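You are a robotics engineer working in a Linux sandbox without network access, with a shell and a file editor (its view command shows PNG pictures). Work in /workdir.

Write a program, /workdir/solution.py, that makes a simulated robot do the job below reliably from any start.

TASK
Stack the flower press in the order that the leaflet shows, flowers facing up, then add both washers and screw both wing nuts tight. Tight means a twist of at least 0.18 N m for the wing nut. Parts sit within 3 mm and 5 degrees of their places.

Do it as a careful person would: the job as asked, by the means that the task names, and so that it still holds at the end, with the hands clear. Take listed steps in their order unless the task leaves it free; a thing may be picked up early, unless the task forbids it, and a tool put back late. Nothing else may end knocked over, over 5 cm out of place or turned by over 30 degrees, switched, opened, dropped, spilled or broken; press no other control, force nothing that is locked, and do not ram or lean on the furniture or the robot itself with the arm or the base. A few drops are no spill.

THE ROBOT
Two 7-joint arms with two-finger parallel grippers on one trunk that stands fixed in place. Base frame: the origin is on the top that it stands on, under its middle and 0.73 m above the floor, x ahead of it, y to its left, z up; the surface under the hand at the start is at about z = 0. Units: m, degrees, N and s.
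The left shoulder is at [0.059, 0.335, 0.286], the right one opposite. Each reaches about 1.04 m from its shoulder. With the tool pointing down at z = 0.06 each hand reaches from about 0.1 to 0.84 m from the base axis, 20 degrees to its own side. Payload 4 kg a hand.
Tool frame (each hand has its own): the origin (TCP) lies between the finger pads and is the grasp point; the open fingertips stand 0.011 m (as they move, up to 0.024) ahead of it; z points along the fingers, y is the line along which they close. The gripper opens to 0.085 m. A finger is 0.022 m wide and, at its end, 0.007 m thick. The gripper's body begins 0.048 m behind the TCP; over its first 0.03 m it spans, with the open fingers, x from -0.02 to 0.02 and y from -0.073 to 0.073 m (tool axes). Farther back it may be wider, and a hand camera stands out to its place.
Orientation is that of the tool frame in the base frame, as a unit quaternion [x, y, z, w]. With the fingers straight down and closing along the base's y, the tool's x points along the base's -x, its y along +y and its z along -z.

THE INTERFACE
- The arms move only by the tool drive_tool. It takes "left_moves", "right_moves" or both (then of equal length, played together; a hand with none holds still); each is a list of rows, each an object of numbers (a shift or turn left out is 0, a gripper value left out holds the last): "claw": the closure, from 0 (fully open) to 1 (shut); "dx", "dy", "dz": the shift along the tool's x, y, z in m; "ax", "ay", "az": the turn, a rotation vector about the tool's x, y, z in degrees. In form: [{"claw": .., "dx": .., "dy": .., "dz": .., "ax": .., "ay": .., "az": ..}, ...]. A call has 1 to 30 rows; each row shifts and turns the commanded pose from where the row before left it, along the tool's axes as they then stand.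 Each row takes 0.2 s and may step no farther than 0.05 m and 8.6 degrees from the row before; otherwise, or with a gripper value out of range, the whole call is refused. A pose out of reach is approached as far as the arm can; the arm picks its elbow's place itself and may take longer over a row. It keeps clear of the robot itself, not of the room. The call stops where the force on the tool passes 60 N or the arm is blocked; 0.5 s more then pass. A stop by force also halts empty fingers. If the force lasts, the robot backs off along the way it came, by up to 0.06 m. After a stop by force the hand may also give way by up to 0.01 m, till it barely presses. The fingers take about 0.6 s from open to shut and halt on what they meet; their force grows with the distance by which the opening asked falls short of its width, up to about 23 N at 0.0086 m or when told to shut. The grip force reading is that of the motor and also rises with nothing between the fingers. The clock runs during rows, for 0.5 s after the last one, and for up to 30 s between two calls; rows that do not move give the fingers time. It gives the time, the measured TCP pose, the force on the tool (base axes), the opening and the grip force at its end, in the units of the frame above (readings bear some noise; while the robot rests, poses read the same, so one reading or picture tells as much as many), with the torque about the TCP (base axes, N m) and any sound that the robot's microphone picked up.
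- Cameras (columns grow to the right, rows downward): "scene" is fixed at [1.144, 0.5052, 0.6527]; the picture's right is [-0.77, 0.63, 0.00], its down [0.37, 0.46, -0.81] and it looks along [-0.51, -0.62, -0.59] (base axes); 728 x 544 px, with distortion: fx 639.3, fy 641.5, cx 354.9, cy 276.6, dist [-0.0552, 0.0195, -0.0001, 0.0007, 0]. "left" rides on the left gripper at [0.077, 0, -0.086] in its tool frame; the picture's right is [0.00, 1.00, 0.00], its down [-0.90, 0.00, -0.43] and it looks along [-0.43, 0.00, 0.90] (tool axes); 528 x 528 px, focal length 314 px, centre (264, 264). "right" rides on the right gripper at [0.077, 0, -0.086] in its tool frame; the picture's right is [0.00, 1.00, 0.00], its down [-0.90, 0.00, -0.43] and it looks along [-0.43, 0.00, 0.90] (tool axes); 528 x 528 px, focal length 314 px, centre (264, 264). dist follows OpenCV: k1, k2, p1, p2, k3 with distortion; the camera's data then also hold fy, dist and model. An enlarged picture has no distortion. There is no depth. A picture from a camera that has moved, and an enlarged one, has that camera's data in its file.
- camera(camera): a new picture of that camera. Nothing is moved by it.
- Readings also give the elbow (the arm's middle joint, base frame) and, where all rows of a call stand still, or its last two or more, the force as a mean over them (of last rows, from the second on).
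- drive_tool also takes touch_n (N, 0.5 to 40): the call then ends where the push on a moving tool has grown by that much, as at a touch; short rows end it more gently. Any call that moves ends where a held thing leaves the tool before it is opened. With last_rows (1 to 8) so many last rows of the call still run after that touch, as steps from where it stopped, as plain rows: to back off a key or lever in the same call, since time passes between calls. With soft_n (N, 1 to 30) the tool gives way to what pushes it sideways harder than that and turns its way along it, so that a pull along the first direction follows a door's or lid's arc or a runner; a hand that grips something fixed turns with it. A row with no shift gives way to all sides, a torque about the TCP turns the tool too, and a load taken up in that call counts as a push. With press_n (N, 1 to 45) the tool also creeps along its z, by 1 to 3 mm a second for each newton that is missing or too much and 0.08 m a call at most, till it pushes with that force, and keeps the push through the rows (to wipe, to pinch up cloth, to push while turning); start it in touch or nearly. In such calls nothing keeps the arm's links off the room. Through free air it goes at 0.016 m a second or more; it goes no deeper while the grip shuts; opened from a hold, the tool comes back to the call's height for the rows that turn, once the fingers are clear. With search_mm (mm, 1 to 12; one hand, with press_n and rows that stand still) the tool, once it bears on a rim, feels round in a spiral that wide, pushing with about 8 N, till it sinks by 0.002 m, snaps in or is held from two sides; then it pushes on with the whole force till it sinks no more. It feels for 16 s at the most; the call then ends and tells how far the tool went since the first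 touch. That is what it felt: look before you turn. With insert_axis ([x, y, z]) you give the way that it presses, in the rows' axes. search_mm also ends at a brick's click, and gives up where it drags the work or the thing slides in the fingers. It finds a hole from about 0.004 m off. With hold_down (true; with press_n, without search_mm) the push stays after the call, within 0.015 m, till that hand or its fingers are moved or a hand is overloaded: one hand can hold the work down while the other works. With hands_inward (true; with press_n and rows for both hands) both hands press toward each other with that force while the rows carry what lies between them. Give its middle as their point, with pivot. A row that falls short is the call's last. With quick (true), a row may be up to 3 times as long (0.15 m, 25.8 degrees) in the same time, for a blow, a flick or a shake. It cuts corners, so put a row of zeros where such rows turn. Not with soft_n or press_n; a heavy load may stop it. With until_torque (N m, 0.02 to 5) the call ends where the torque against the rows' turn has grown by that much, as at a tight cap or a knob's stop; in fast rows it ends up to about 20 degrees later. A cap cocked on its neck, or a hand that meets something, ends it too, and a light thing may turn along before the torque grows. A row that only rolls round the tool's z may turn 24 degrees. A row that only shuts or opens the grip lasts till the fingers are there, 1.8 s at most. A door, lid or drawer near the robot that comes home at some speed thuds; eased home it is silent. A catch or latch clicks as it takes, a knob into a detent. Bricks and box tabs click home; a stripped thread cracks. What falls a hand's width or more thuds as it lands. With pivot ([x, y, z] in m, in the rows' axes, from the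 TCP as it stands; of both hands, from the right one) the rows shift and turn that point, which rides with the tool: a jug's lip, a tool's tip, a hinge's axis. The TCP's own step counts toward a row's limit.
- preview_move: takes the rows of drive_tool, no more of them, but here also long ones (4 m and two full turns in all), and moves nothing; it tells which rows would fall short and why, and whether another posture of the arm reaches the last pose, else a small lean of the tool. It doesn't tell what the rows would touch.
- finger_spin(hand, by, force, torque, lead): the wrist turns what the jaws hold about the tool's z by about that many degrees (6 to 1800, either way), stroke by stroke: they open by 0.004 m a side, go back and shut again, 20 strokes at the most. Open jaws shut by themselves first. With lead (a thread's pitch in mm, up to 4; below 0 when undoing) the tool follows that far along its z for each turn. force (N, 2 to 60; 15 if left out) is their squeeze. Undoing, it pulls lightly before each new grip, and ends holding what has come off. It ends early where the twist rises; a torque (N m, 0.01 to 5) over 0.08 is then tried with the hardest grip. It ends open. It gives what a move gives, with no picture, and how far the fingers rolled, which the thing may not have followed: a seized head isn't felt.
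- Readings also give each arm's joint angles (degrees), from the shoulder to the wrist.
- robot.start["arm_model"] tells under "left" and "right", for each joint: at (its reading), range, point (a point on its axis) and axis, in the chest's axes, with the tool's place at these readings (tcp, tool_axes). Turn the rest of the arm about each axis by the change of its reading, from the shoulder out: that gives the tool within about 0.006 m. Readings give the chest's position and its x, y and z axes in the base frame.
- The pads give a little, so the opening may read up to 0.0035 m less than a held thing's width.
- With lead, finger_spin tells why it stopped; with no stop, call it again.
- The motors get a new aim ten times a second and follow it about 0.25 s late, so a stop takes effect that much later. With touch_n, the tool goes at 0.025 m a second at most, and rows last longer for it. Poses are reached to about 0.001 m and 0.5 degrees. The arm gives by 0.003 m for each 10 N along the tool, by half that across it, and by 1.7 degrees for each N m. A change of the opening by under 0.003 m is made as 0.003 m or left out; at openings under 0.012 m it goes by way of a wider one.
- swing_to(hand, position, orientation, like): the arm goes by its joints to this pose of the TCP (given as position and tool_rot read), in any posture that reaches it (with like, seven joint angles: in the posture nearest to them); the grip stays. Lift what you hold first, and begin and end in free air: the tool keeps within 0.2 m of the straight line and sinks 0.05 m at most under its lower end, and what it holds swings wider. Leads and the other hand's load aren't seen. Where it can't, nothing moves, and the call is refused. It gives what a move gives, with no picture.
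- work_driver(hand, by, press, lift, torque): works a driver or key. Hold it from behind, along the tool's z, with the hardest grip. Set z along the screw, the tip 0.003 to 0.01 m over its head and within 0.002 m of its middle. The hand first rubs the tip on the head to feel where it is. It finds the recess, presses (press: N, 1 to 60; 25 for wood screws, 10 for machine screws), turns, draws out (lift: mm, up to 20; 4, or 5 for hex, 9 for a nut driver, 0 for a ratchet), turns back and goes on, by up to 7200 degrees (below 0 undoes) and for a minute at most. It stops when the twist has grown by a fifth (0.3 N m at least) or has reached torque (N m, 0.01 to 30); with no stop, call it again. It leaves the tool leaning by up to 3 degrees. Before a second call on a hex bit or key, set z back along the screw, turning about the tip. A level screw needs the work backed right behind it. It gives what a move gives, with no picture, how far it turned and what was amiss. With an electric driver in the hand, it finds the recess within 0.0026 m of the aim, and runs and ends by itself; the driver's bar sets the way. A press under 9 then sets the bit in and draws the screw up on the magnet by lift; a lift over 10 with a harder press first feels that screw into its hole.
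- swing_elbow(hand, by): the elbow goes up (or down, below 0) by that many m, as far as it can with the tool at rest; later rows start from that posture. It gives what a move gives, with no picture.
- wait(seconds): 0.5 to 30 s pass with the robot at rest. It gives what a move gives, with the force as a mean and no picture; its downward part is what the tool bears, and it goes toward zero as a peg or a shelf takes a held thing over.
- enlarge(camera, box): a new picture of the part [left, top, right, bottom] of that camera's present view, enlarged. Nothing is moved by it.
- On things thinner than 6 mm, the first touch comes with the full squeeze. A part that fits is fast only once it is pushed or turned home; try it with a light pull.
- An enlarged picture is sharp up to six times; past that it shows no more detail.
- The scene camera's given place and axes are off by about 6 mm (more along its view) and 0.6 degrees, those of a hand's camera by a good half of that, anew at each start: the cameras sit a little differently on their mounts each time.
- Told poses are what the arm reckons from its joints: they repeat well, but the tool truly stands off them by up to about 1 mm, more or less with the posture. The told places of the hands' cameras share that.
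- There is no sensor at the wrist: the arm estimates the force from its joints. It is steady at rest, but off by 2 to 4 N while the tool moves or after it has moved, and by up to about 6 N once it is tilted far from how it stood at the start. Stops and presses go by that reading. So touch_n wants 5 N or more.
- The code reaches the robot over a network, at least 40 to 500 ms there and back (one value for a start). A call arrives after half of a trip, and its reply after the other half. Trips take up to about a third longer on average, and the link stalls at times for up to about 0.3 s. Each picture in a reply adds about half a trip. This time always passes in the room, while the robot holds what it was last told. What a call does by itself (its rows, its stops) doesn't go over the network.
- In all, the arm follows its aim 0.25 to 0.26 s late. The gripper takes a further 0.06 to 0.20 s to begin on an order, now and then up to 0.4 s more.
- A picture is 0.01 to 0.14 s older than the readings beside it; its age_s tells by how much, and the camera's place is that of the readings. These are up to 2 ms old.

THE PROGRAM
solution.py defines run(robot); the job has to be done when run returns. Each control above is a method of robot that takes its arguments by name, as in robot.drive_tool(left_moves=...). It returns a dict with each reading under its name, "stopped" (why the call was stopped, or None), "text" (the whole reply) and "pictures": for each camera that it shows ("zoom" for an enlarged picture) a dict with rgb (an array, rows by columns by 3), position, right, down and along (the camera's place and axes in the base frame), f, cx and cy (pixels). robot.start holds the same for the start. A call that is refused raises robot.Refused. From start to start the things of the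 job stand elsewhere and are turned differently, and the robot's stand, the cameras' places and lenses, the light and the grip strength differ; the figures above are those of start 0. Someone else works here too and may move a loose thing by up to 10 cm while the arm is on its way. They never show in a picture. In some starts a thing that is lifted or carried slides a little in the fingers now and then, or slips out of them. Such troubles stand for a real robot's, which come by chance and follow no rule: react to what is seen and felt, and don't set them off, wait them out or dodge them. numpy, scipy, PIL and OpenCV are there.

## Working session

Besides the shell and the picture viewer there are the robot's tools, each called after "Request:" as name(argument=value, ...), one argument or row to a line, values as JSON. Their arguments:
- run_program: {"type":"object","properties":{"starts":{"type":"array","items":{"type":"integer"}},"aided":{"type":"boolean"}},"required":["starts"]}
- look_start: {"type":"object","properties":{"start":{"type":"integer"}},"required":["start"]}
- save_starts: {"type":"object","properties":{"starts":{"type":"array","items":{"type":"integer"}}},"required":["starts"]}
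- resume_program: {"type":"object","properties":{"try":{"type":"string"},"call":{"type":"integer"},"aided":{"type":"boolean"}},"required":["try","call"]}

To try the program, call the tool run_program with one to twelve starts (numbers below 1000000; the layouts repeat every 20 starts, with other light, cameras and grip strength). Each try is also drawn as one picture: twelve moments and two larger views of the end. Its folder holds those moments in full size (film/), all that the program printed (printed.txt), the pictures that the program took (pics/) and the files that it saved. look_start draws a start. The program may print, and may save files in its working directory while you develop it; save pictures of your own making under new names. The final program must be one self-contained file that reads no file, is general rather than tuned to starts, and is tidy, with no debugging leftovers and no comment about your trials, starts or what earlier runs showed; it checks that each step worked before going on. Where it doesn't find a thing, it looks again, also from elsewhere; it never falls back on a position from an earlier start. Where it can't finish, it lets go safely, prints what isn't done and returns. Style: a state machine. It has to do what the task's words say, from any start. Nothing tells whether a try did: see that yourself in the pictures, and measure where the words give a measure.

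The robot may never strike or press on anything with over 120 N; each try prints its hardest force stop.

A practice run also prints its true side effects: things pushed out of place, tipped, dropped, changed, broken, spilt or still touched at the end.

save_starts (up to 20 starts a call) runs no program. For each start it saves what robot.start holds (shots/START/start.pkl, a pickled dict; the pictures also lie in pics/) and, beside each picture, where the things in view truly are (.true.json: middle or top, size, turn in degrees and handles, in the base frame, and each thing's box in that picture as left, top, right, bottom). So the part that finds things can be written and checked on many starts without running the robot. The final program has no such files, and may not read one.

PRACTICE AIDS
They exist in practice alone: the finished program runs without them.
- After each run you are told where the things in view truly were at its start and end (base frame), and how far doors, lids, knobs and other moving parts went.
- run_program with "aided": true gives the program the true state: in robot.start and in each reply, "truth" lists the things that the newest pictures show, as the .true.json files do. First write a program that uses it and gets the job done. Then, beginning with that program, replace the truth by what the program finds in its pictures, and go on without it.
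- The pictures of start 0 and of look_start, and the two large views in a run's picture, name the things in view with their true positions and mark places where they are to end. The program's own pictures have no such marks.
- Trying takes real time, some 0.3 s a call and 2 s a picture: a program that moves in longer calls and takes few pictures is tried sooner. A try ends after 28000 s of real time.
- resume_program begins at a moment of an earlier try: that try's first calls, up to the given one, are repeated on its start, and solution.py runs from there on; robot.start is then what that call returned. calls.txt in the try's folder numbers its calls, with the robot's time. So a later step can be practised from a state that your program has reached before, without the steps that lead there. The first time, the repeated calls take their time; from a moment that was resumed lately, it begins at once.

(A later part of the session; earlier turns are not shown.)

```bash
cd /workdir; cat dev/p4_arm.py; cat dev/dbg.py dev/cheap.py dev/lib.py build.sh
```

```text
# ---------------------------------------------------------------- the arms
#
# A pose is (x, y, z, azimuth, lean). The fingers always close along a level line. The
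# azimuth is the side on which the hand's camera stands; a positive lean tips the fingers
# toward that side, which brings the camera on top.

CARRY_Z = 0.116
HIGH_Z = 0.37
FULL_OPENING = 0.085
ARM_REACH = 0.716
JOINT_MARGIN = np.array([10, 10, 10, 6, 10, 6, 14])
ELBOW_SWIVEL = 15.0
LINK_RADIUS = 0.062
ARM_STIFFNESS = np.array([5000.0, 5000.0, 3000.0])


def hand_spheres(opening):
    """Spheres (x, y, z, radius) in the tool frame: two for the fingertips, then hand, camera and wrist."""
    pairs = [(0, opening / 2 + 0.003, 0.010, 0.012), (0, 0.012 + 0.39 * opening, -0.035, 0.020),
             (0, 0.041 + 0.13 * opening, -0.065, 0.022), (0.06, 0.028, -0.14, 0.030)]
    single = [(0, 0, -0.105, 0.043), (0, 0, -0.15, 0.045), (0, 0, -0.2, 0.045), (0, 0, -0.25, 0.046),
              (0, 0, -0.31, 0.052), (-0.035, 0, -0.092, 0.024), (0.08, 0, -0.095, 0.024)]
    return np.array([(x, side * y, z, r) for x, y, z, r in pairs for side in (1, -1)] + single)


def tool_axes(azimuth, lean):
    side, a = heading(np.asarray(azimuth, float)), np.radians(np.asarray(lean, float))[..., None]
    x, z = side * np.cos(a) + UP * np.sin(a), side * np.sin(a) - UP * np.cos(a)
    return np.stack([x, np.cross(z, x), z], axis=-1)


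def tool_frame(pose):
    return rigid(tool_axes(pose[3], pose[4]), pose[:3])


def pose_of(frame):
    azimuth = bearing(np.cross(UP, frame[:3, 1]))
    return np.array([*frame[:3, 3], azimuth, np.degrees(np.arctan2(frame[:3, 2] @ heading(azimuth), -frame[2, 2]))])


def pose_with(point_in_tool, place, azimuth, lean=0.0):
    """The pose that brings a point of the tool frame to a place."""
    return np.array([*(place - tool_axes(azimuth, lean) @ point_in_tool), azimuth, lean])


def moved(pose, shift):
    return pose + np.array([*shift, 0.0, 0.0])


def raised(pose, z):
    return moved(pose, UP * (z - pose[2]))


def between(waypoints, stride=0.047, turn=8.3):
    """Poses at even steps along straight lines through the waypoints."""
    poses = [waypoints[0]]
    for a, b in zip(waypoints, waypoints[1:]):
        count = np.ceil(max(np.linalg.norm((b - a)[:3]) / stride, np.linalg.norm((b - a)[3:]) / turn, 1))
        poses += list(np.linspace(a, b, int(count) + 1)[1:])
    return np.array(poses)


def elbow_room(bodies, other):
    """How well bodies of one arm stay off a body of the other, on the scale of Arm.ease."""
    distances = np.linalg.norm(bodies[0][:, :, None] - other[0][0], axis=-1) - bodies[1][:, None] - other[1]
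    return (distances.min((1, 2)) - 0.012) / 0.03


@dataclass
class Load:
    """A part in a hand: the part as it lay, and its frame in the tool frame."""
    part: Part
    frame: np.ndarray


class Room:
    """What the arms have to keep clear of. The holder is the arm that holds the press down, if one does."""

    def __init__(self):
        self.board = self.leaflet = self.press = self.holder = None
        self.stack_top = BOARD_Z + THICKNESS["base"]
        self.post_radius, self.post_top = BOLT_RADIUS, BOLT_TOP_Z

    def on_press(self, z, turn=0.0):
        """A level frame over the middle of the press."""
        return self.press @ level_frame(UP * (z - BOARD_Z), turn)

    def press_bodies(self):
        """Corners of the stack and of the two bolts with what sits on them."""
        stack = box_corners(*np.outer(PLATE_SIZE, (0.5, -0.5)), (BOARD_Z, self.stack_top))
        post = np.vstack([ring(self.post_radius, 12, z)[0] for z in (self.stack_top, self.post_top)])
        return [apply(self.on_press(0.0), body) for body in (stack, post + (HOLE_X, 0, 0), post - (HOLE_X, 0, 0))]

    def floor_under(self, point):
        """Height of the stack, the board or the table, whichever is next below a point."""
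        if self.press is not None and point[2] > self.stack_top and self.to_press(at_height(point, BOARD_Z)) == 0:
            return self.stack_top
        return BOARD_Z if board_margin(self.board, point) > 0 else 0.001

    def to_press(self, points):
        x, y, z = np.moveaxis(np.abs(apply(invert(self.on_press(0.0)), points)), -1, 0)
        stack = np.maximum([x - PLATE_SIZE[0] / 2, y - PLATE_SIZE[1] / 2, z - self.stack_top], 0.0)
        post = np.maximum([np.hypot(x - HOLE_X, y) - self.post_radius, z - self.post_top], 0.0)
        return np.minimum(np.linalg.norm(stack, axis=0), np.linalg.norm(post, axis=0))

    def to_leaflet(self, points):
        if self.leaflet is None:
            return np.ones(points.shape[:-1])
        x, y, z = np.moveaxis(apply(invert(self.leaflet), points), -1, 0)
        face, top = z * np.cos(LEAFLET_SLOPE) - y * np.sin(LEAFLET_SLOPE), LEAFLET_SIZE[1] * np.sin(LEAFLET_SLOPE)
        return np.max([face, z - top, np.abs(x) - LEAFLET_SIZE[0] / 2, y - 0.2], axis=0)

    def to_work(self, points):
        """Distance to the board with its parts, the press, and whatever lies beyond the board's ends."""
        floor = np.full(points.shape[:-1], RAIL_Z + 0.004)
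        if self.board is not None:
            along = np.abs(apply(invert(self.board), points)[..., 0])
            floor += np.clip(2 * (along - BOARD_SIZE[0] / 2), 0.0, 0.1)
        above = points[..., 2] - floor
        return above if self.press is None else np.minimum(above, self.to_press(points))


class Arm:
    """One arm with its gripper and camera."""

    def __init__(self, robot, side, room):
        self.robot, self.side, self.room = robot, side, room
        self.reading = robot.start
        self.outward = 1.0 if side == "left" else -1.0
        model, chest = robot.start["arm_model"][side], np.array(robot.start["chest position"])
        self.shoulder, elbow, wrist = np.array(model["point"])[[1, 3, 5]] + chest
        tcp, axes = model["tcp"] + chest, np.array(model["tool_axes"]).T
        self.lengths = np.linalg.norm([elbow - self.shoulder, wrist - elbow, tcp - wrist], axis=1)
        self.limits = np.array(model["range"], float)
        self.aim = self.frame
        self.lens = View(robot.start["pictures"][side])
        self.camera_in_tool = invert(rigid(axes, self.frame[:3, 3])) @ self.lens.told
        self.mount = self.load = None
        self.parked = False

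    # -- readings

    def read(self, name):
        return self.reading[f"{self.side}_{name}"]

    @property
    def frame(self):
        return rigid(Rotation.from_quat(self.read("tool_rot")).as_matrix(), self.read("position"))

    @property
    def pose(self):
        return pose_of(self.frame)

    @property
    def opening(self):
        return self.read("gripper_width")

    # -- reach

    def _joint_angles(self, elbow, wrist, axes):
        """The turn about each joint's axis, from the axis before it to the one after it."""
        upper, fore, hand = unit(elbow - self.shoulder), unit(wrist - elbow), axes[..., 2]
        up = np.broadcast_to(UP, upper.shape)
        chain = np.stack([np.broadcast_to(heading(0.0), upper.shape), up, unit(np.cross(up, upper)), upper,
                          unit(np.cross(upper, fore)), fore, unit(np.cross(fore, hand)), hand, axes[..., 0]], axis=-2)
        before, axis, after = chain[..., :-2, :], chain[..., 1:-1, :], chain[..., 2:, :]
        turns = np.degrees(np.arctan2((np.cross(before, after) * axis).sum(-1), (before * after).sum(-1)))
        out = self.outward
        return wrap(turns * [-out, 1, out, 1, out, 1, out] + [90 * out, 0, 0, 0, 0, 0, -90 * out])

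    def posture(self, poses, swivel=ELBOW_SWIVEL):
        """Joint angles, elbow and wrist for poses, with the elbow swung outward by `swivel`."""
        axes = tool_axes(poses[..., 3], poses[..., 4])
        wrist = poses[..., :3] - self.lengths[2] * axes[..., 2]
        span = np.linalg.norm(wrist - self.shoulder, axis=-1, keepdims=True)
        line = (wrist - self.shoulder) / span
        ahead = (self.lengths[0] ** 2 - self.lengths[1] ** 2 + span ** 2) / (2 * span)
        top = unit(UP - line[..., 2:] * line)
        sideways = top * np.cos(np.radians(swivel)) + self.outward * np.cross(top, line) * np.sin(np.radians(swivel))
        elbow = self.shoulder + ahead * line + np.sqrt(np.maximum(self.lengths[0] ** 2 - ahead ** 2, 1e-6)) * sideways
        return self._joint_angles(elbow, wrist, axes), elbow, wrist

    def body(self, poses, opening, elbow=None):
        """Spheres around the hand and the links for each pose: their centres and their radii."""
        _, planned_elbow, wrist = self.posture(poses)
        elbow = planned_elbow if elbow is None else np.broadcast_to(elbow, wrist.shape)
        spheres = hand_spheres(opening)
        hand = poses[:, None, :3] + np.einsum("nij,kj->nki", tool_axes(poses[:, 3], poses[:, 4]), spheres[:, :3])
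        links = np.stack([a + t * (b - a) for a, b in ((self.shoulder, elbow), (elbow, wrist))
                          for t in np.linspace(0.25, 1, 6)], axis=1)
        return np.concatenate([hand, links], axis=1), np.concatenate([spheres[:, 3], np.full(links.shape[1], LINK_RADIUS)])

    def ease(self, poses, opening=FULL_OPENING):
        """How comfortably the arm takes each pose: below 0 it cannot, from 1 on it has room to spare."""
        poses = np.atleast_2d(poses)
        joints, elbow, wrist = self.posture(poses)
        forward = (unit(elbow - self.shoulder) * unit((wrist - self.shoulder) * (1, 1, 0))).sum(-1)
        slack = np.minimum(joints - self.limits[:, 0], self.limits[:, 1] - joints) - JOINT_MARGIN
        centres, radii = self.body(poses, opening)
        margins = [slack.min(-1) / 20, (np.abs(joints[:, 5]) - 18) / 20, (forward - 0.05) / 0.2,
                   (ARM_REACH - np.linalg.norm(wrist - self.shoulder, axis=-1)) / 0.03,
                   ((self.room.to_work(centres) - radii)[:, 2:].min(-1) - 0.002) / 0.012,
                   ((self.room.to_leaflet(centres) - radii).min(-1) - 0.004) / 0.025]
        holder = self.room.holder
        if holder not in (None, self):
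            margins.append(elbow_room((centres, radii), holder.body(holder.pose[None], 0.0, holder.read("elbow"))))
        return np.min(margins, axis=0)

    def is_twisted(self):
        """Whether the arm has drifted far from the posture that the plans assume."""
        joints = self.read("joint angles")
        elbow = self.posture(self.pose)[1]
        return joints[1] < 0 or np.abs(joints[:5]).max() > 150 or np.linalg.norm(elbow - self.read("elbow")) > 0.2

    def _ways(self, start, end):
        """Lists of waypoints worth trying between two poses; they keep a comfortable distance from the shoulder."""
        def via(z, share_of_way, share_of_turn):
            outward = at_height(start + share_of_way * (end - start), 0.0) - at_height(self.shoulder, 0.0)
            place = self.shoulder + unit(outward) * np.clip(np.linalg.norm(outward), 0.42, 0.66 if z < HIGH_Z else 0.57)
            return np.array([*place[:2], z, start[3] + share_of_turn * (end - start)[3], 0.0])

        yield []
        for z in (0.2, HIGH_Z):
            above_start, above_end = ([raised(pose, max(z, pose[2]))] for pose in (start, end))
            vias = [[via(z, *shares)] for shares in itertools.product((0.5, 0.2, 0.8, 0, 1), (0.5, 0, 1))]
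            arcs = [[via(z, share, np.clip(share + lead, 0, 1)) for share in (0.0, 0.35, 0.65, 1.0)] for lead in (0, 0.5, -0.5)]
            for way in vias + arcs + [arc[1:3] for arc in arcs]:
                yield from (way, way + above_end, above_start + way)

    def route(self, start, goal):
        """Waypoints from one raised pose to another that keep within the joints' ranges and well clear of things."""
        least = min(0.0, *self.ease([start, goal])) - 0.15
        turn = wrap(goal[3] - start[3])
        best, best_cost = None, np.inf
        for azimuth in start[3] + np.array([turn, turn - np.copysign(360, turn)]):
            end = np.array([*goal[:3], azimuth, goal[4]])
            for way in self._ways(start, end):
                poses = between([start, *way, end])
                if len(poses) >= best_cost:
                    continue
                ease = self.ease(poses)
                sweep = (self.room.to_leaflet(poses[:, :3]) - 0.075) / 0.04
                from_ends = np.minimum(np.arange(len(poses)), np.arange(len(poses))[::-1])
                comfort = np.minimum(ease + 0.15 * from_ends * (from_ends < 4), 1.0)
                cost = len(poses) + 10 * (1 - comfort.min()) + 40 * np.maximum(1 - sweep, 0).max()
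                if ease.min() >= least and sweep.min() >= min(0.0, sweep[0], sweep[-1]) - 0.1 and cost < best_cost:
                    best, best_cost = [*way, end], cost
        if best is None:
            raise Setback(f"no clear way for the {self.side} arm")
        return best

    # -- motion: rows_* give rows and carry the aim along, play runs them

    def rows_to(self, *waypoints, stride=0.047):
        start = pose_of(self.aim)
        start[3] = waypoints[0][3] + wrap(start[3] - waypoints[0][3])
        rows = []
        for pose in between([start, *waypoints], stride)[1:]:
            step = invert(self.aim) @ tool_frame(pose)
            shift, turn = step[:3, 3].round(4), Rotation.from_matrix(step[:3, :3]).as_rotvec(degrees=True).round(1)
            rows.append(dict(zip(("dx", "dy", "dz", "ax", "ay", "az"), [*shift.tolist(), *turn.tolist()])))
            self.aim = self.aim @ nudge([*shift, *np.radians(turn)])
        return rows

    def rows_roll(self, angle, step=22.5):
        """A turn about the tool's own axis, clockwise as seen from the wrist."""
        count = max(int(np.ceil(abs(angle) / step - 1e-6)), 1)
        self.aim = self.aim @ level_frame(0 * UP, angle)
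        return count * [{"az": float(angle / count)}]

    def rows_advance(self, distance):
        self.aim = self.aim @ level_frame(distance * UP, 0.0)
        return [{"dz": float(distance)}]

    def rows_relax(self):
        """Take any push off the tool."""
        return self.rows_to(np.array([*self.pose[:3], *pose_of(self.aim)[3:]]))

    @staticmethod
    def rows_open(*openings):
        return [{"claw": float(np.clip(1 - opening / FULL_OPENING, 0, 1))} for opening in openings]

    def play(self, rows, **options):
        """Run rows; True if they all ran."""
        for first in range(0, len(rows), 30):
            try:
                self.reading = self.robot.drive_tool(**{f"{self.side}_moves": rows[first:first + 30]}, **options)
            except self.robot.Refused as refusal:
                self.aim = self.frame
                raise Setback(f"a move was refused: {refusal}") from refusal
            stop = self.reading["stopped"] or ""
            if stop:
                rep(self, 'stop')
                self.aim = self.frame
            if self.load and (self.opening < 0.0015 or "left the tool" in stop):
                kind, self.load = self.load.part.kind, None
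                raise Setback(f"the {kind} slipped out of the fingers")
            if stop:
< truncated lines 299-323 >
...iss[3] = wrap(miss[3])
            if height == 0 and np.linalg.norm(miss[:2]) < 0.00045:
                break
            trim += 0.8 * miss
        return pose_of(self.aim)

    def travel(self, goal, opening=None):
        """Go to a raised pose by a clear way; the fingers may be set to an opening meanwhile."""
        self.rise()
        self.parked = False
        start = pose_of(self.aim)
        rows = self.rows_to(start, *self.route(start, goal))[1:]
        if opening is not None:
            rows = [{**rows[0], **self.rows_open(opening)[0]}, *rows[1:], *(3 - len(rows)) * [{}]]
        self.play(rows)
        miss = invert(tool_frame(goal)) @ self.frame
        note(posture_text(self))
        if np.linalg.norm(miss[:3, 3]) > 0.006 or Rotation.from_matrix(miss[:3, :3]).magnitude() > 0.04:
            note('SHORT', goal, self.pose, self.reading['text'][:700])
            self.aim = self.frame
            raise Setback(f"the {self.side} arm fell short")
        self._take_out_drift()

    def _take_out_drift(self):
        """Rows are relative, so over a long way the aim drifts from the robot's: by whatever exceeds the joints' slack."""
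        miss = invert(self.aim) @ self.frame
        parts = (miss[:3, 3], 0.0008), (Rotation.from_matrix(miss[:3, :3]).as_rotvec(), np.radians(0.35))
        self.aim = self.aim @ nudge(np.concatenate([unit(part) * max(np.linalg.norm(part) - slack, 0.0) for part, slack in parts]))

    def park(self, swing=False):
        """Wait high up at the robot's side, in the posture that the plans assume."""
        if self.parked:
            return
        spot = at_height(self.shoulder + 0.43 * heading(42 * self.outward), HIGH_Z)
        poses = np.array([(*spot, azimuth, 0.0) for azimuth in range(0, 360, 10)])
        pose = poses[np.abs(self.posture(poses)[0][:, 6] - np.clip(self.read("joint angles")[6], -80, 80)).argmin()]
        joints = self.posture(pose)[0]
        try:
            self.move(raised(self.pose, HIGH_Z)) if swing else self.travel(pose)
        except Setback:
            if self.pose[2] < HIGH_Z - 0.04:
                raise
        if np.abs(joints - self.read("joint angles")).max() > 45 or gap(self.pose, spot) > 0.02:
            quaternion = Rotation.from_matrix(tool_axes(*pose[3:])).as_quat()
            self.reading = self.robot.swing_to(hand=self.side, position=spot.tolist(), orientation=quaternion.tolist(),
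                                               like=joints.tolist())
            self.aim = tool_frame(pose)
        self.parked = True

    def bear_down(self, force, tare):
        """Press straight down with about this force and give way sideways, until rows_relax ends it."""
        for _ in range(8):
            excess = self.read("ft_force") - tare - force * UP
            if np.abs(excess).max() < 3.5:
                break
            self.play(self.rows_to(moved(pose_of(self.aim), np.clip(excess / ARM_STIFFNESS, -0.003, 0.003))))
            note('bear', (self.aim - self.frame)[:3, 3] * 1000, self.read("ft_force"), self.pose)

    def feel_for_hole(self):
        """Push the load lightly straight down and feel round until it sinks; then take the push off."""
        self.play([{}], press_n=6, search_mm=2.5, insert_axis=(-self.frame[2, :3]).tolist())
        self.aim = self.frame
        self.move(moved(self.pose, 0.002 * UP))

    # -- the fingers

    def grasp(self, part, least, most):
        """Shut the fingers on a part and check its width."""
        self.play(self.rows_open(0.0))
        rep(self, 'grasp')
        if not least < self.opening < most:
            raise Setback(f"the fingers missed the {part.kind}")
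        self.load = Load(part, invert(self.frame) @ part.frame)

    def lift(self):
        """Raise the load gently and straight up, higher if it hangs aslant."""
        pose, part = pose_of(self.aim), self.load.part
        dip = max(part.centre[2] - part.corners()[:, 2].min() - 0.015, 0.0)
        self.play(self.rows_to(moved(pose, 0.01 * UP), stride=0.005)
                  + self.rows_to(raised(pose, max(pose[2] + 0.03, CARRY_Z + dip)), stride=0.04))

    def release(self, opening, z):
        """Take any push off, open the fingers and draw back up to a height."""
        self.load = None
        rows = self.rows_relax() if self.pose[2] > self.aim[2, 3] + 0.002 else []
        self.play(rows + self.rows_open(opening))
        self.rise(z)

    # -- the camera

    def _view(self, picture):
        view = View(picture, self.mount)
        view.tool = view.told @ invert(self.camera_in_tool)
        inner, tip = self.opening / 2, fingertip_reach(self.opening)
        bodies = [box_corners((-0.022, 0.022), (-0.05, 0.05), (-0.07, -0.046))]
        for side in (1, -1):
            bodies.append(box_corners((-0.013, 0.013), side * np.array([inner - 0.0015, inner + 0.012]), (-0.02, tip + 0.002)))
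            bodies.append(np.vstack([box_corners((-0.02, 0.02), side * np.array([inner - 0.002, inner + 0.028]), [tip - 0.03]),
                                     box_corners((-0.02, 0.02), side * np.array([min(inner, 0.015), 0.08]), [-0.06])]))
        return view.without(*[apply(view.tool, corners) for corners in bodies])

    def look(self):
        return self._view(self.robot.camera(camera=self.side)["pictures"][self.side])

    def look_closely(self, points, margin):
        """An enlarged picture of the part of the view around these points."""
        self.lens.told = self.frame @ self.camera_in_tool
        box = box_around(self.lens, points, margin)
        return self._view(self.robot.enlarge(camera=self.side, box=box)["pictures"]["zoom"])


def box_around(view, points, margin):
    points = np.atleast_2d(points)
    pixels = view.project(points)
    low, high = pixels.min(0), pixels.max(0)
    half = (high - low) / 2 + margin * view.pixels_per_metre(points.mean(0))
    half = np.clip((half / view.size).max(), 1 / 12, 0.5) * view.size
    centre = np.clip((low + high) / 2, half, view.size - half)
    return [int(round(n)) for n in (*(centre - half), *(centre + half))]


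# dev only
import pickle,time
np.set_printoptions(precision=4,suppress=True,linewidth=200)
def rep(a,tag=''):
    p=a.pose
    print('    ',tag,a.side[0],'p',(p[:3]*1000).round(1),p[3:].round(1),'err',((a.frame-a.aim)[:3,3]*1000).round(1),'F',a.read('ft_force'),'w',a.opening,(a.reading['stopped'] or '')[:90],a.reading.get('sound') or '',flush=True)
def note(*a): print('    ',*[np.round(x,3) if isinstance(x,(float,np.floating,np.ndarray)) else x for x in a],flush=True)
def note_state(job,state):
    if state.__name__!='next_step': print('>',state.__name__,job.steps[job.done] if job.done<len(job.steps) else '','t',getattr(job.robot,'clock',0),'n',getattr(job.robot,'n',0),'cpu %.0f'%time.process_time(),flush=True)
def slip_text(a,b):
    s=invert(a)@b
    return '%s %s'%((s[:3,3]*1000).round(1),np.degrees(cv2.Rodrigues(s[:3,:3])[0].ravel()).round(1))
def stock_text(found): return ' | '.join('%s %.0f,%.0f,%.1f y%.0f t%.0f s%.2f%s'%(p.kind,*(p.centre*1000),p.yaw,tilt_of(p.frame),p.score,' under '+p.under if p.under else '') for p in found)
def posture_text(a):
    q=np.array(a.read('joint angles')); S=np.arange(-90,91,2.)
    s=S[np.argmin([np.linalg.norm(a.posture(a.pose,x)[1]-a.read('elbow')) for x in S])]
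    return 'q %s %s swivel %d %s'%(a.side[0],q.round().astype(int).tolist(),s,slip_text(a.aim,a.frame))
def stroke_text(a):
    T=[(t['centre'],t['yaw']) for t in a.reading.get('truth') or [] if ('nut' in t['name'] and t['centre'][2]>0.04 and gap(t['centre'],a.pose)<0.03) or 'base' in t['name']]
    return '%s az %.0f F %s Tz %.2f w %.1f %s %s'%((a.pose[:3]*1000).round(1),a.pose[3],a.read('ft_force'),a.read('torque')[2],a.opening*1000,T or '',a.reading.get('sound') or '')
_n=[0]; _shown=[]
def show(views,pts,frame,support=None): _shown[:]=[views,pts,frame,support]
def save_shown(name):
    views,pts,frame,support=_shown; ims=[]
    for v in views:
        im=np.clip(v.rgb*(0.6+0.4*v.clear[...,None]),0,255).astype(np.uint8)[:,:,::-1].copy()
        for i,u in enumerate(v.project(apply(frame,pts))):
            s=1 if support is None else support[i]
            if abs(u).max()<5000: cv2.circle(im,(int((u[0]-.5)*16),int((u[1]-.5)*16)),16,(0,255,0) if s==1 else (0,0,255) if s==0 else (255,0,0),-1,cv2.LINE_AA,4)
        ims.append(im)
    cv2.imwrite(name,np.hstack(ims))
def truth_survey(job,truth):
    job.loose=[]
    for t in truth:
        n=t['name']; c=np.array(t['centre'])
        if 'leaflet' in n: job.room.leaflet=level_frame(at_height(c,0)+0.0965*heading(t['yaw']-90),t['yaw'])
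        elif n=='press base': job.room.press=level_frame(at_height(c,BOARD_Z),t['yaw'])
        elif n=='washer': job.loose.append(Part('washer',level_frame(at_height(c,0.0166),0.)))
        elif n=='wing nut': job.loose.append(Part('nut',level_frame(at_height(c,BOARD_Z),t['yaw']-90)@NUT_LYING))
        else:
            k='spacer' if 'spacer' in n else 'lid' if 'lid' in n else n.split()[0]
            job.loose.append(Part(k,level_frame(at_height(c,t['foot_top_z'][0]+THICKNESS[k]),t['yaw'])))
    job.plan_steps(['spacer','fern','spacer','poppy','spacer','marigold','spacer','lavender','spacer','lid'])
def dump(job):
    if not hasattr(job.robot,'n'): return ''
    st={k:v for k,v in job.__dict__.items() if k not in('arms','room','robot','overview','arm','to_calibrate','loose','random')}
    st['loose']=[(p.kind,p.frame,p.score,p.under) for p in job.loose]
    arms=[{k:v for k,v in a.__dict__.items() if k not in('room','robot','lens','load')} for a in job.arms]
    for a in arms: a['reading']={k:v for k,v in a['reading'].items() if k not in('pictures','text','truth','arm_model')}
    lens=[{k:v for k,v in a.lens.__dict__.items() if k not in('rgb','clear')} for a in job.arms]
    name='job%d.pkl'%job.robot.n
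    pickle.dump((st,arms,job.room.__dict__,lens,job.arms.index(job.arm)),open(name,'wb'))
    return name
def restore(robot,name):
    st,arms,room,lens,active=pickle.load(open(name,'rb'))
    job=Job.__new__(Job); job.misses=0; job.tight_at={}; job.__dict__.update(st); job.robot=robot; job.room=Room(); job.room.__dict__.update(room); job.room.holder=None
    job.loose=[Part(*p) for p in st['loose']]; job.arms=[]; job.to_calibrate=[]; job.random=np.random.default_rng(0)
    for d,l in zip(arms,lens):
        a=Arm.__new__(Arm); a.__dict__.update(d); a.robot=robot; a.room=job.room; a.load=None; job.arms.append(a)
        a.lens=View.__new__(View); a.lens.__dict__.update(l)
    job.arm=job.arms[active]
    return job
class Counted:
    def __init__(s,r,n=0): s.r=r; s.n=n; s.start=r.start; s.Refused=r.Refused; s.clock=0
    def __getattr__(s,k):
        f=getattr(s.r,k)
        def g(**kw):
            s.n+=1; s.last=f(**kw); s.clock=s.last.get('clock',s.clock)
            if s.last.get('sound'): print('     SOUND',s.last['sound'])
            return s.last
        return g
def run(robot):
    job=Job(Counted(robot)); job.run(job.next_step)
class Cheap(Job):
    def start_nut(self):
        arm,load=self.arm,self.arm.load
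        zoom=arm.look_closely(nut_middle(arm.frame@load.frame),0.02)
        self.update_load(zoom,*find_held_nut(zoom,load.frame))
        note('CHEAP level',lean_to_level(load.frame),load.frame[:3,3]*1000,'stroke',self.best(self.stroke_plans(arm,range(0,360,10)))[1],'hold',self.best(self.holding_plans())[1])
        if abs(lean_to_level(load.frame)) > 5 or abs(load.frame[0, 3]) > 0.006: return self.put_down
        plans=[Plan(arm,[raised(p,CARRY_Z),p],0.03) for x in (-0.3,-0.2,-0.1,0,0.1,0.2,0.3) for y in (-0.2,) for az in range(0,360,45) for l in (0,25) for p in [np.array([*apply(self.room.board,(x,y,0))[:2],0.05,az,l])]]
        plan=self.go(self.choose(plans)); arm.move(plan.poses[1]); self.gone.append(plan.poses[1]); arm.release(0.03,CARRY_Z)
        self.room.post_radius,self.room.post_top=WING_RADIUS,self.seat+NUT_HEIGHT
        return self.step_done()
    def small_parts_in(self,*a):
        return [p for p in Job.small_parts_in(self,*a) if all(gap(p.centre,g)>0.05 for g in self.gone) or board_margin(self.room.board,p.centre)>0]
def run(robot):
    job=Cheap(Counted(robot)); job.gone=[]; job.run(job.next_step)
import json,sys,glob,pickle,time,os
_d='/workdir/dev'
for _f in sorted(glob.glob(_d+'/p[0-9]*.py')): exec(compile(open(_f).read(),_f,'exec'))
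np.set_printoptions(precision=4,suppress=True,linewidth=170)
sys.path.insert(0,_d+'/..')
from mont import mont
def load(f):
    d=json.load(open(f[:-4]+'.json')); d={k:(np.array(v) if isinstance(v,list) else v) for k,v in d.items()}
    d['rgb']=cv2.imread(f)[:,:,::-1].copy(); return d
def bgr(a): return np.clip(a,0,255).astype(np.uint8)[:,:,::-1].copy()
def draw(im,view,pts,col=(0,255,0),r=1):
    for u in view.project(np.asarray(pts)): 
        if abs(u).max()<5000: cv2.circle(im,(int((u[0]-.5)*16),int((u[1]-.5)*16)),r*16,col,-1,cv2.LINE_AA,4)
def things(i):
    th={}
    for c in ['scene','left','right']:
        for x in json.load(open(f'shots/{i}/pics/000_{c}.true.json'))['things']: th[(x['name'],tuple(x.get('centre',[0])))]=x
    return list(th.values())
STARTS=sorted(int(f.split('/')[1]) for f in glob.glob('shots/*/start.pkl'))
exec(open(_d+'/dbg.py').read())
def layout(i):
    """offline Job for layout i, from the saved truth"""
    i=33 if i==13 else i
    class R: start=pickle.load(open(f'shots/{i}/start.pkl','rb'))
    job=Job(R); T=things(i)
    for k in STARTS:
        if k%20==i%20 and k!=i: T=T+[t for t in things(k) if not any(t['name']==u['name'] and gap(t.get('centre',[9,9]),u.get('centre',[0,0]))<0.01 for u in T)]
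    truth_survey(job,[t for t in T if any(w in t['name'] for w in ('press','spacer','blotter','washer','nut')) and 'centre' in t])
    v=View(R.start['pictures']['scene']); job.room.board=find_board(v)
    if job.room.leaflet is None: job.room.leaflet=find_leaflet(v,job.room.board)
    return job
def terms(self,poses,opening=FULL_OPENING):
    import inspect
    poses = np.atleast_2d(poses)
    joints, elbow, wrist = self.posture(poses)
    slack = np.minimum(joints - self.limits[:, 0], self.limits[:, 1] - joints) - JOINT_MARGIN
    spheres = hand_spheres(opening)
    hand = poses[:, None, :3] + np.einsum("nij,kj->nki", tool_axes(poses[:, 3], poses[:, 4]), spheres[:, :3])
    links = np.stack([a + t * (b - a) for a, b in ((self.shoulder, elbow), (elbow, wrist)) for t in np.linspace(0.25, 1, 6)], axis=1)
    for k in range(len(poses)):
        w=(self.room.to_work(hand[k])-spheres[:,3])[2:]
        print('   ',self.side[0],poses[k].round(3),'q',joints[k].round(),'slack %.0f'%slack[k].min(),'span %.3f'%np.linalg.norm(wrist[k]-self.shoulder),'work %.3f(%d)'%(w.min(),w.argmin()+2),'leaf %.3f'%(self.room.to_leaflet(hand[k])-spheres[:,3]).min(),'links %.3f'%np.minimum(self.room.to_work(links[k]),self.room.to_leaflet(links[k])).min(),'ease %.2f'%self.ease(poses[k],opening)[0])
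#!/bin/sh
cd /workdir; cat dev/p[0-9]*.py "$@" > solution.py; python3 -m py_compile solution.py
```

```bash
cd /workdir; sed -n 292,330p dev/p4_arm.py; ls runs/036_start131 runs/036_start131/pics | head -30; ls runs/036_start131/pics | grep png | tail -50 | tr '\n' ' '; sed -n 198,212p runs/036_start131/calls.txt | cut -c1-250; grep -n -A12 "take_plate ('lavender" runs/036_start131/printed.txt | cut -c1-260
```

```text
            if stop:
                rep(self, 'stop')
                self.aim = self.frame
            if self.load and (self.opening < 0.0015 or "left the tool" in stop):
                kind, self.load = self.load.part.kind, None
                raise Setback(f"the {kind} slipped out of the fingers")
            if stop:
                return False
        return True

    def move(self, pose, stride=0.04, **options):
        """Go straight to a pose nearby; True unless a touch ended the move."""
        self.parked = False
        done = self.play(self.rows_to(pose, stride=stride), **options)
        if np.linalg.norm(self.frame[:3, 3] - self.aim[:3, 3]) > 0.012:
            self.aim = self.frame
            raise Setback(f"the {self.side} arm fell short")
        return done

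    def rise(self, z=CARRY_Z):
        pose = pose_of(self.aim)
        if pose[2] < z - 0.004:
            self.move(raised(pose, z))

    def close_in(self, pose, heights=(0.010, 0.004, 0.0)):
        """Come down to a pose in steps, taking out what the joints' friction leaves over; gives the pose aimed at."""
        trim = np.zeros(5)
        for height in (*heights, 0.0, 0.0):
            goal = moved(pose, height * UP)
            self.move(goal + trim)
            miss = goal - self.pose
            miss[3] = wrap(miss[3])
            if height == 0 and np.linalg.norm(miss[:2]) < 0.00045:
                break
            trim += 0.8 * miss
        return pose_of(self.aim)

    def travel(self, goal, opening=None):
        """Go to a raised pose by a clear way; the fingers may be set to an opening meanwhile."""
runs/036_start131:
calls.txt
film
film.png
job114.pkl
job136.pkl
job157.pkl
job177.pkl
job200.pkl
job67.pkl
job92.pkl
pics
printed.txt
solution.py

runs/036_start131/pics:
000_left.json
000_left.png
000_right.json
000_right.png
000_scene.json
000_scene.png
007_scene.json
007_scene.png
010_left.json
010_left.png
012_left.json
012_left.png
015_left.json
015_left.png
140_right.png 142_right.png 149_right.png 150_zoom.png 151_zoom.png 152_zoom.png 157_right.png 162_right.png 164_right.png 171_right.png 172_zoom.png 173_zoom.png 174_zoom.png 180_right.png 185_right.png 187_right.png 194_right.png 195_zoom.png 196_zoom.png 197_zoom.png 202_right.png 207_right.png 210_left.png 217_left.png 218_zoom.png 219_zoom.png 220_zoom.png 221_zoom.png 227_left.png 231_left.png 235_right.png 243_right.png 245_right.png 247_right.png 250_right.png 252_right.png 254_right.png 257_right.png 259_right.png 261_right.png 263_right.png 266_right.png 268_right.png 270_right.png 272_right.png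 275_right.png 277_right.png 279_right.png 281_right.png 284_right.png 198 273.2 s drive_tool
199 274.3 s drive_tool
200 274.4 s camera
201 279.2 s drive_tool
202 282.7 s drive_tool
203 282.8 s camera
204 285.7 s drive_tool
205 287.1 s drive_tool
206 288.9 s drive_tool
207 290.7 s drive_tool
208 292.0 s drive_tool
209 294.3 s drive_tool
210 294.4 s camera
211 297.6 s drive_tool
212 297.7 s camera
158:> take_plate ('lavender', 0) t 274.3 n 200 cpu 28
159-     plan right [  0.574  -0.3     0.116 315.448   0.   ] -0.006
160-     q l [-45, 17, -4, 75, 1, 88, 1] swivel 2 [ 0.1  1.6 -0.3] [-0.1 -0.1 -0.1]
161-     q r [-10, 41, -22, 88, 17, 55, -62] swivel 16 [-0.4 -0.1  1.4] [-0.  -0.1 -0. ]
162-     stock lavender 577,-299,18.4 y136 t1 s2.02
163-     grip [  0.577  -0.299   0.031 315.594   0.   ] 4 0.0
164-     grasp r p [ 576.2 -299.7   30.7] [-44.6  -0.1] err [-1.1 -0.5 -0.3] F [0.0, -0.6, -0.2] w 0.0548  
165-     stop r p [ 577.  -301.   116.4] [-44.6  -0.1] err [-0.3 -1.8  0.4] F [0.7, 0.9, 0.1] w 0.0144 stopped in row 5 (right hand): the held thing left the tool; the commanded pose is now the 
166-Setback: the lavender slipped out of the fingers.
167-> recover ('lavender', 0) t 290.7 n 207 cpu 30
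168-> revisit_press ('lavender', 0) t 292.0 n 208 cpu 30
169-     plan right [  0.446   0.013   0.164 314.771   0.   ] 0.767
170-     q r [29, 38, -22, 84, 15, 62, -99] swivel 14 [-0.6  0.   0.6] [0.  0.3 0.1]
```

```bash
cd /workdir; cat mont.py; python3 mont.py /tmp/m1.png 3 528 runs/036_start131/pics/{231_left,235_right,243_right,245_right,247_right,250_right}.png
```

```text
import sys,cv2,numpy as np
def mont(files,out,cols=3,size=None,label=True):
    ims=[]
    for f in files:
        im=cv2.imread(f) if isinstance(f,str) else f
        if size: 
            s=size/max(im.shape[:2]); im=cv2.resize(im,None,fx=s,fy=s,interpolation=cv2.INTER_AREA if s<1 else cv2.INTER_CUBIC)
        if label and isinstance(f,str): cv2.putText(im,f.split('/')[-1][:-4],(5,18),0,0.55,(0,255,255),2)
        ims.append(im)
    h=max(i.shape[0] for i in ims); w=max(i.shape[1] for i in ims)
    cols=min(cols,len(ims)); rows=(len(ims)+cols-1)//cols
    M=np.zeros((rows*h,cols*w,3),np.uint8)
    for k,i in enumerate(ims): M[k//cols*h:k//cols*h+i.shape[0],k%cols*w:k%cols*w+i.shape[1]]=i
    cv2.imwrite(out,M)
if __name__=='__main__':
    mont(sys.argv[4:],sys.argv[1],int(sys.argv[2]),int(sys.argv[3]) or None)
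```

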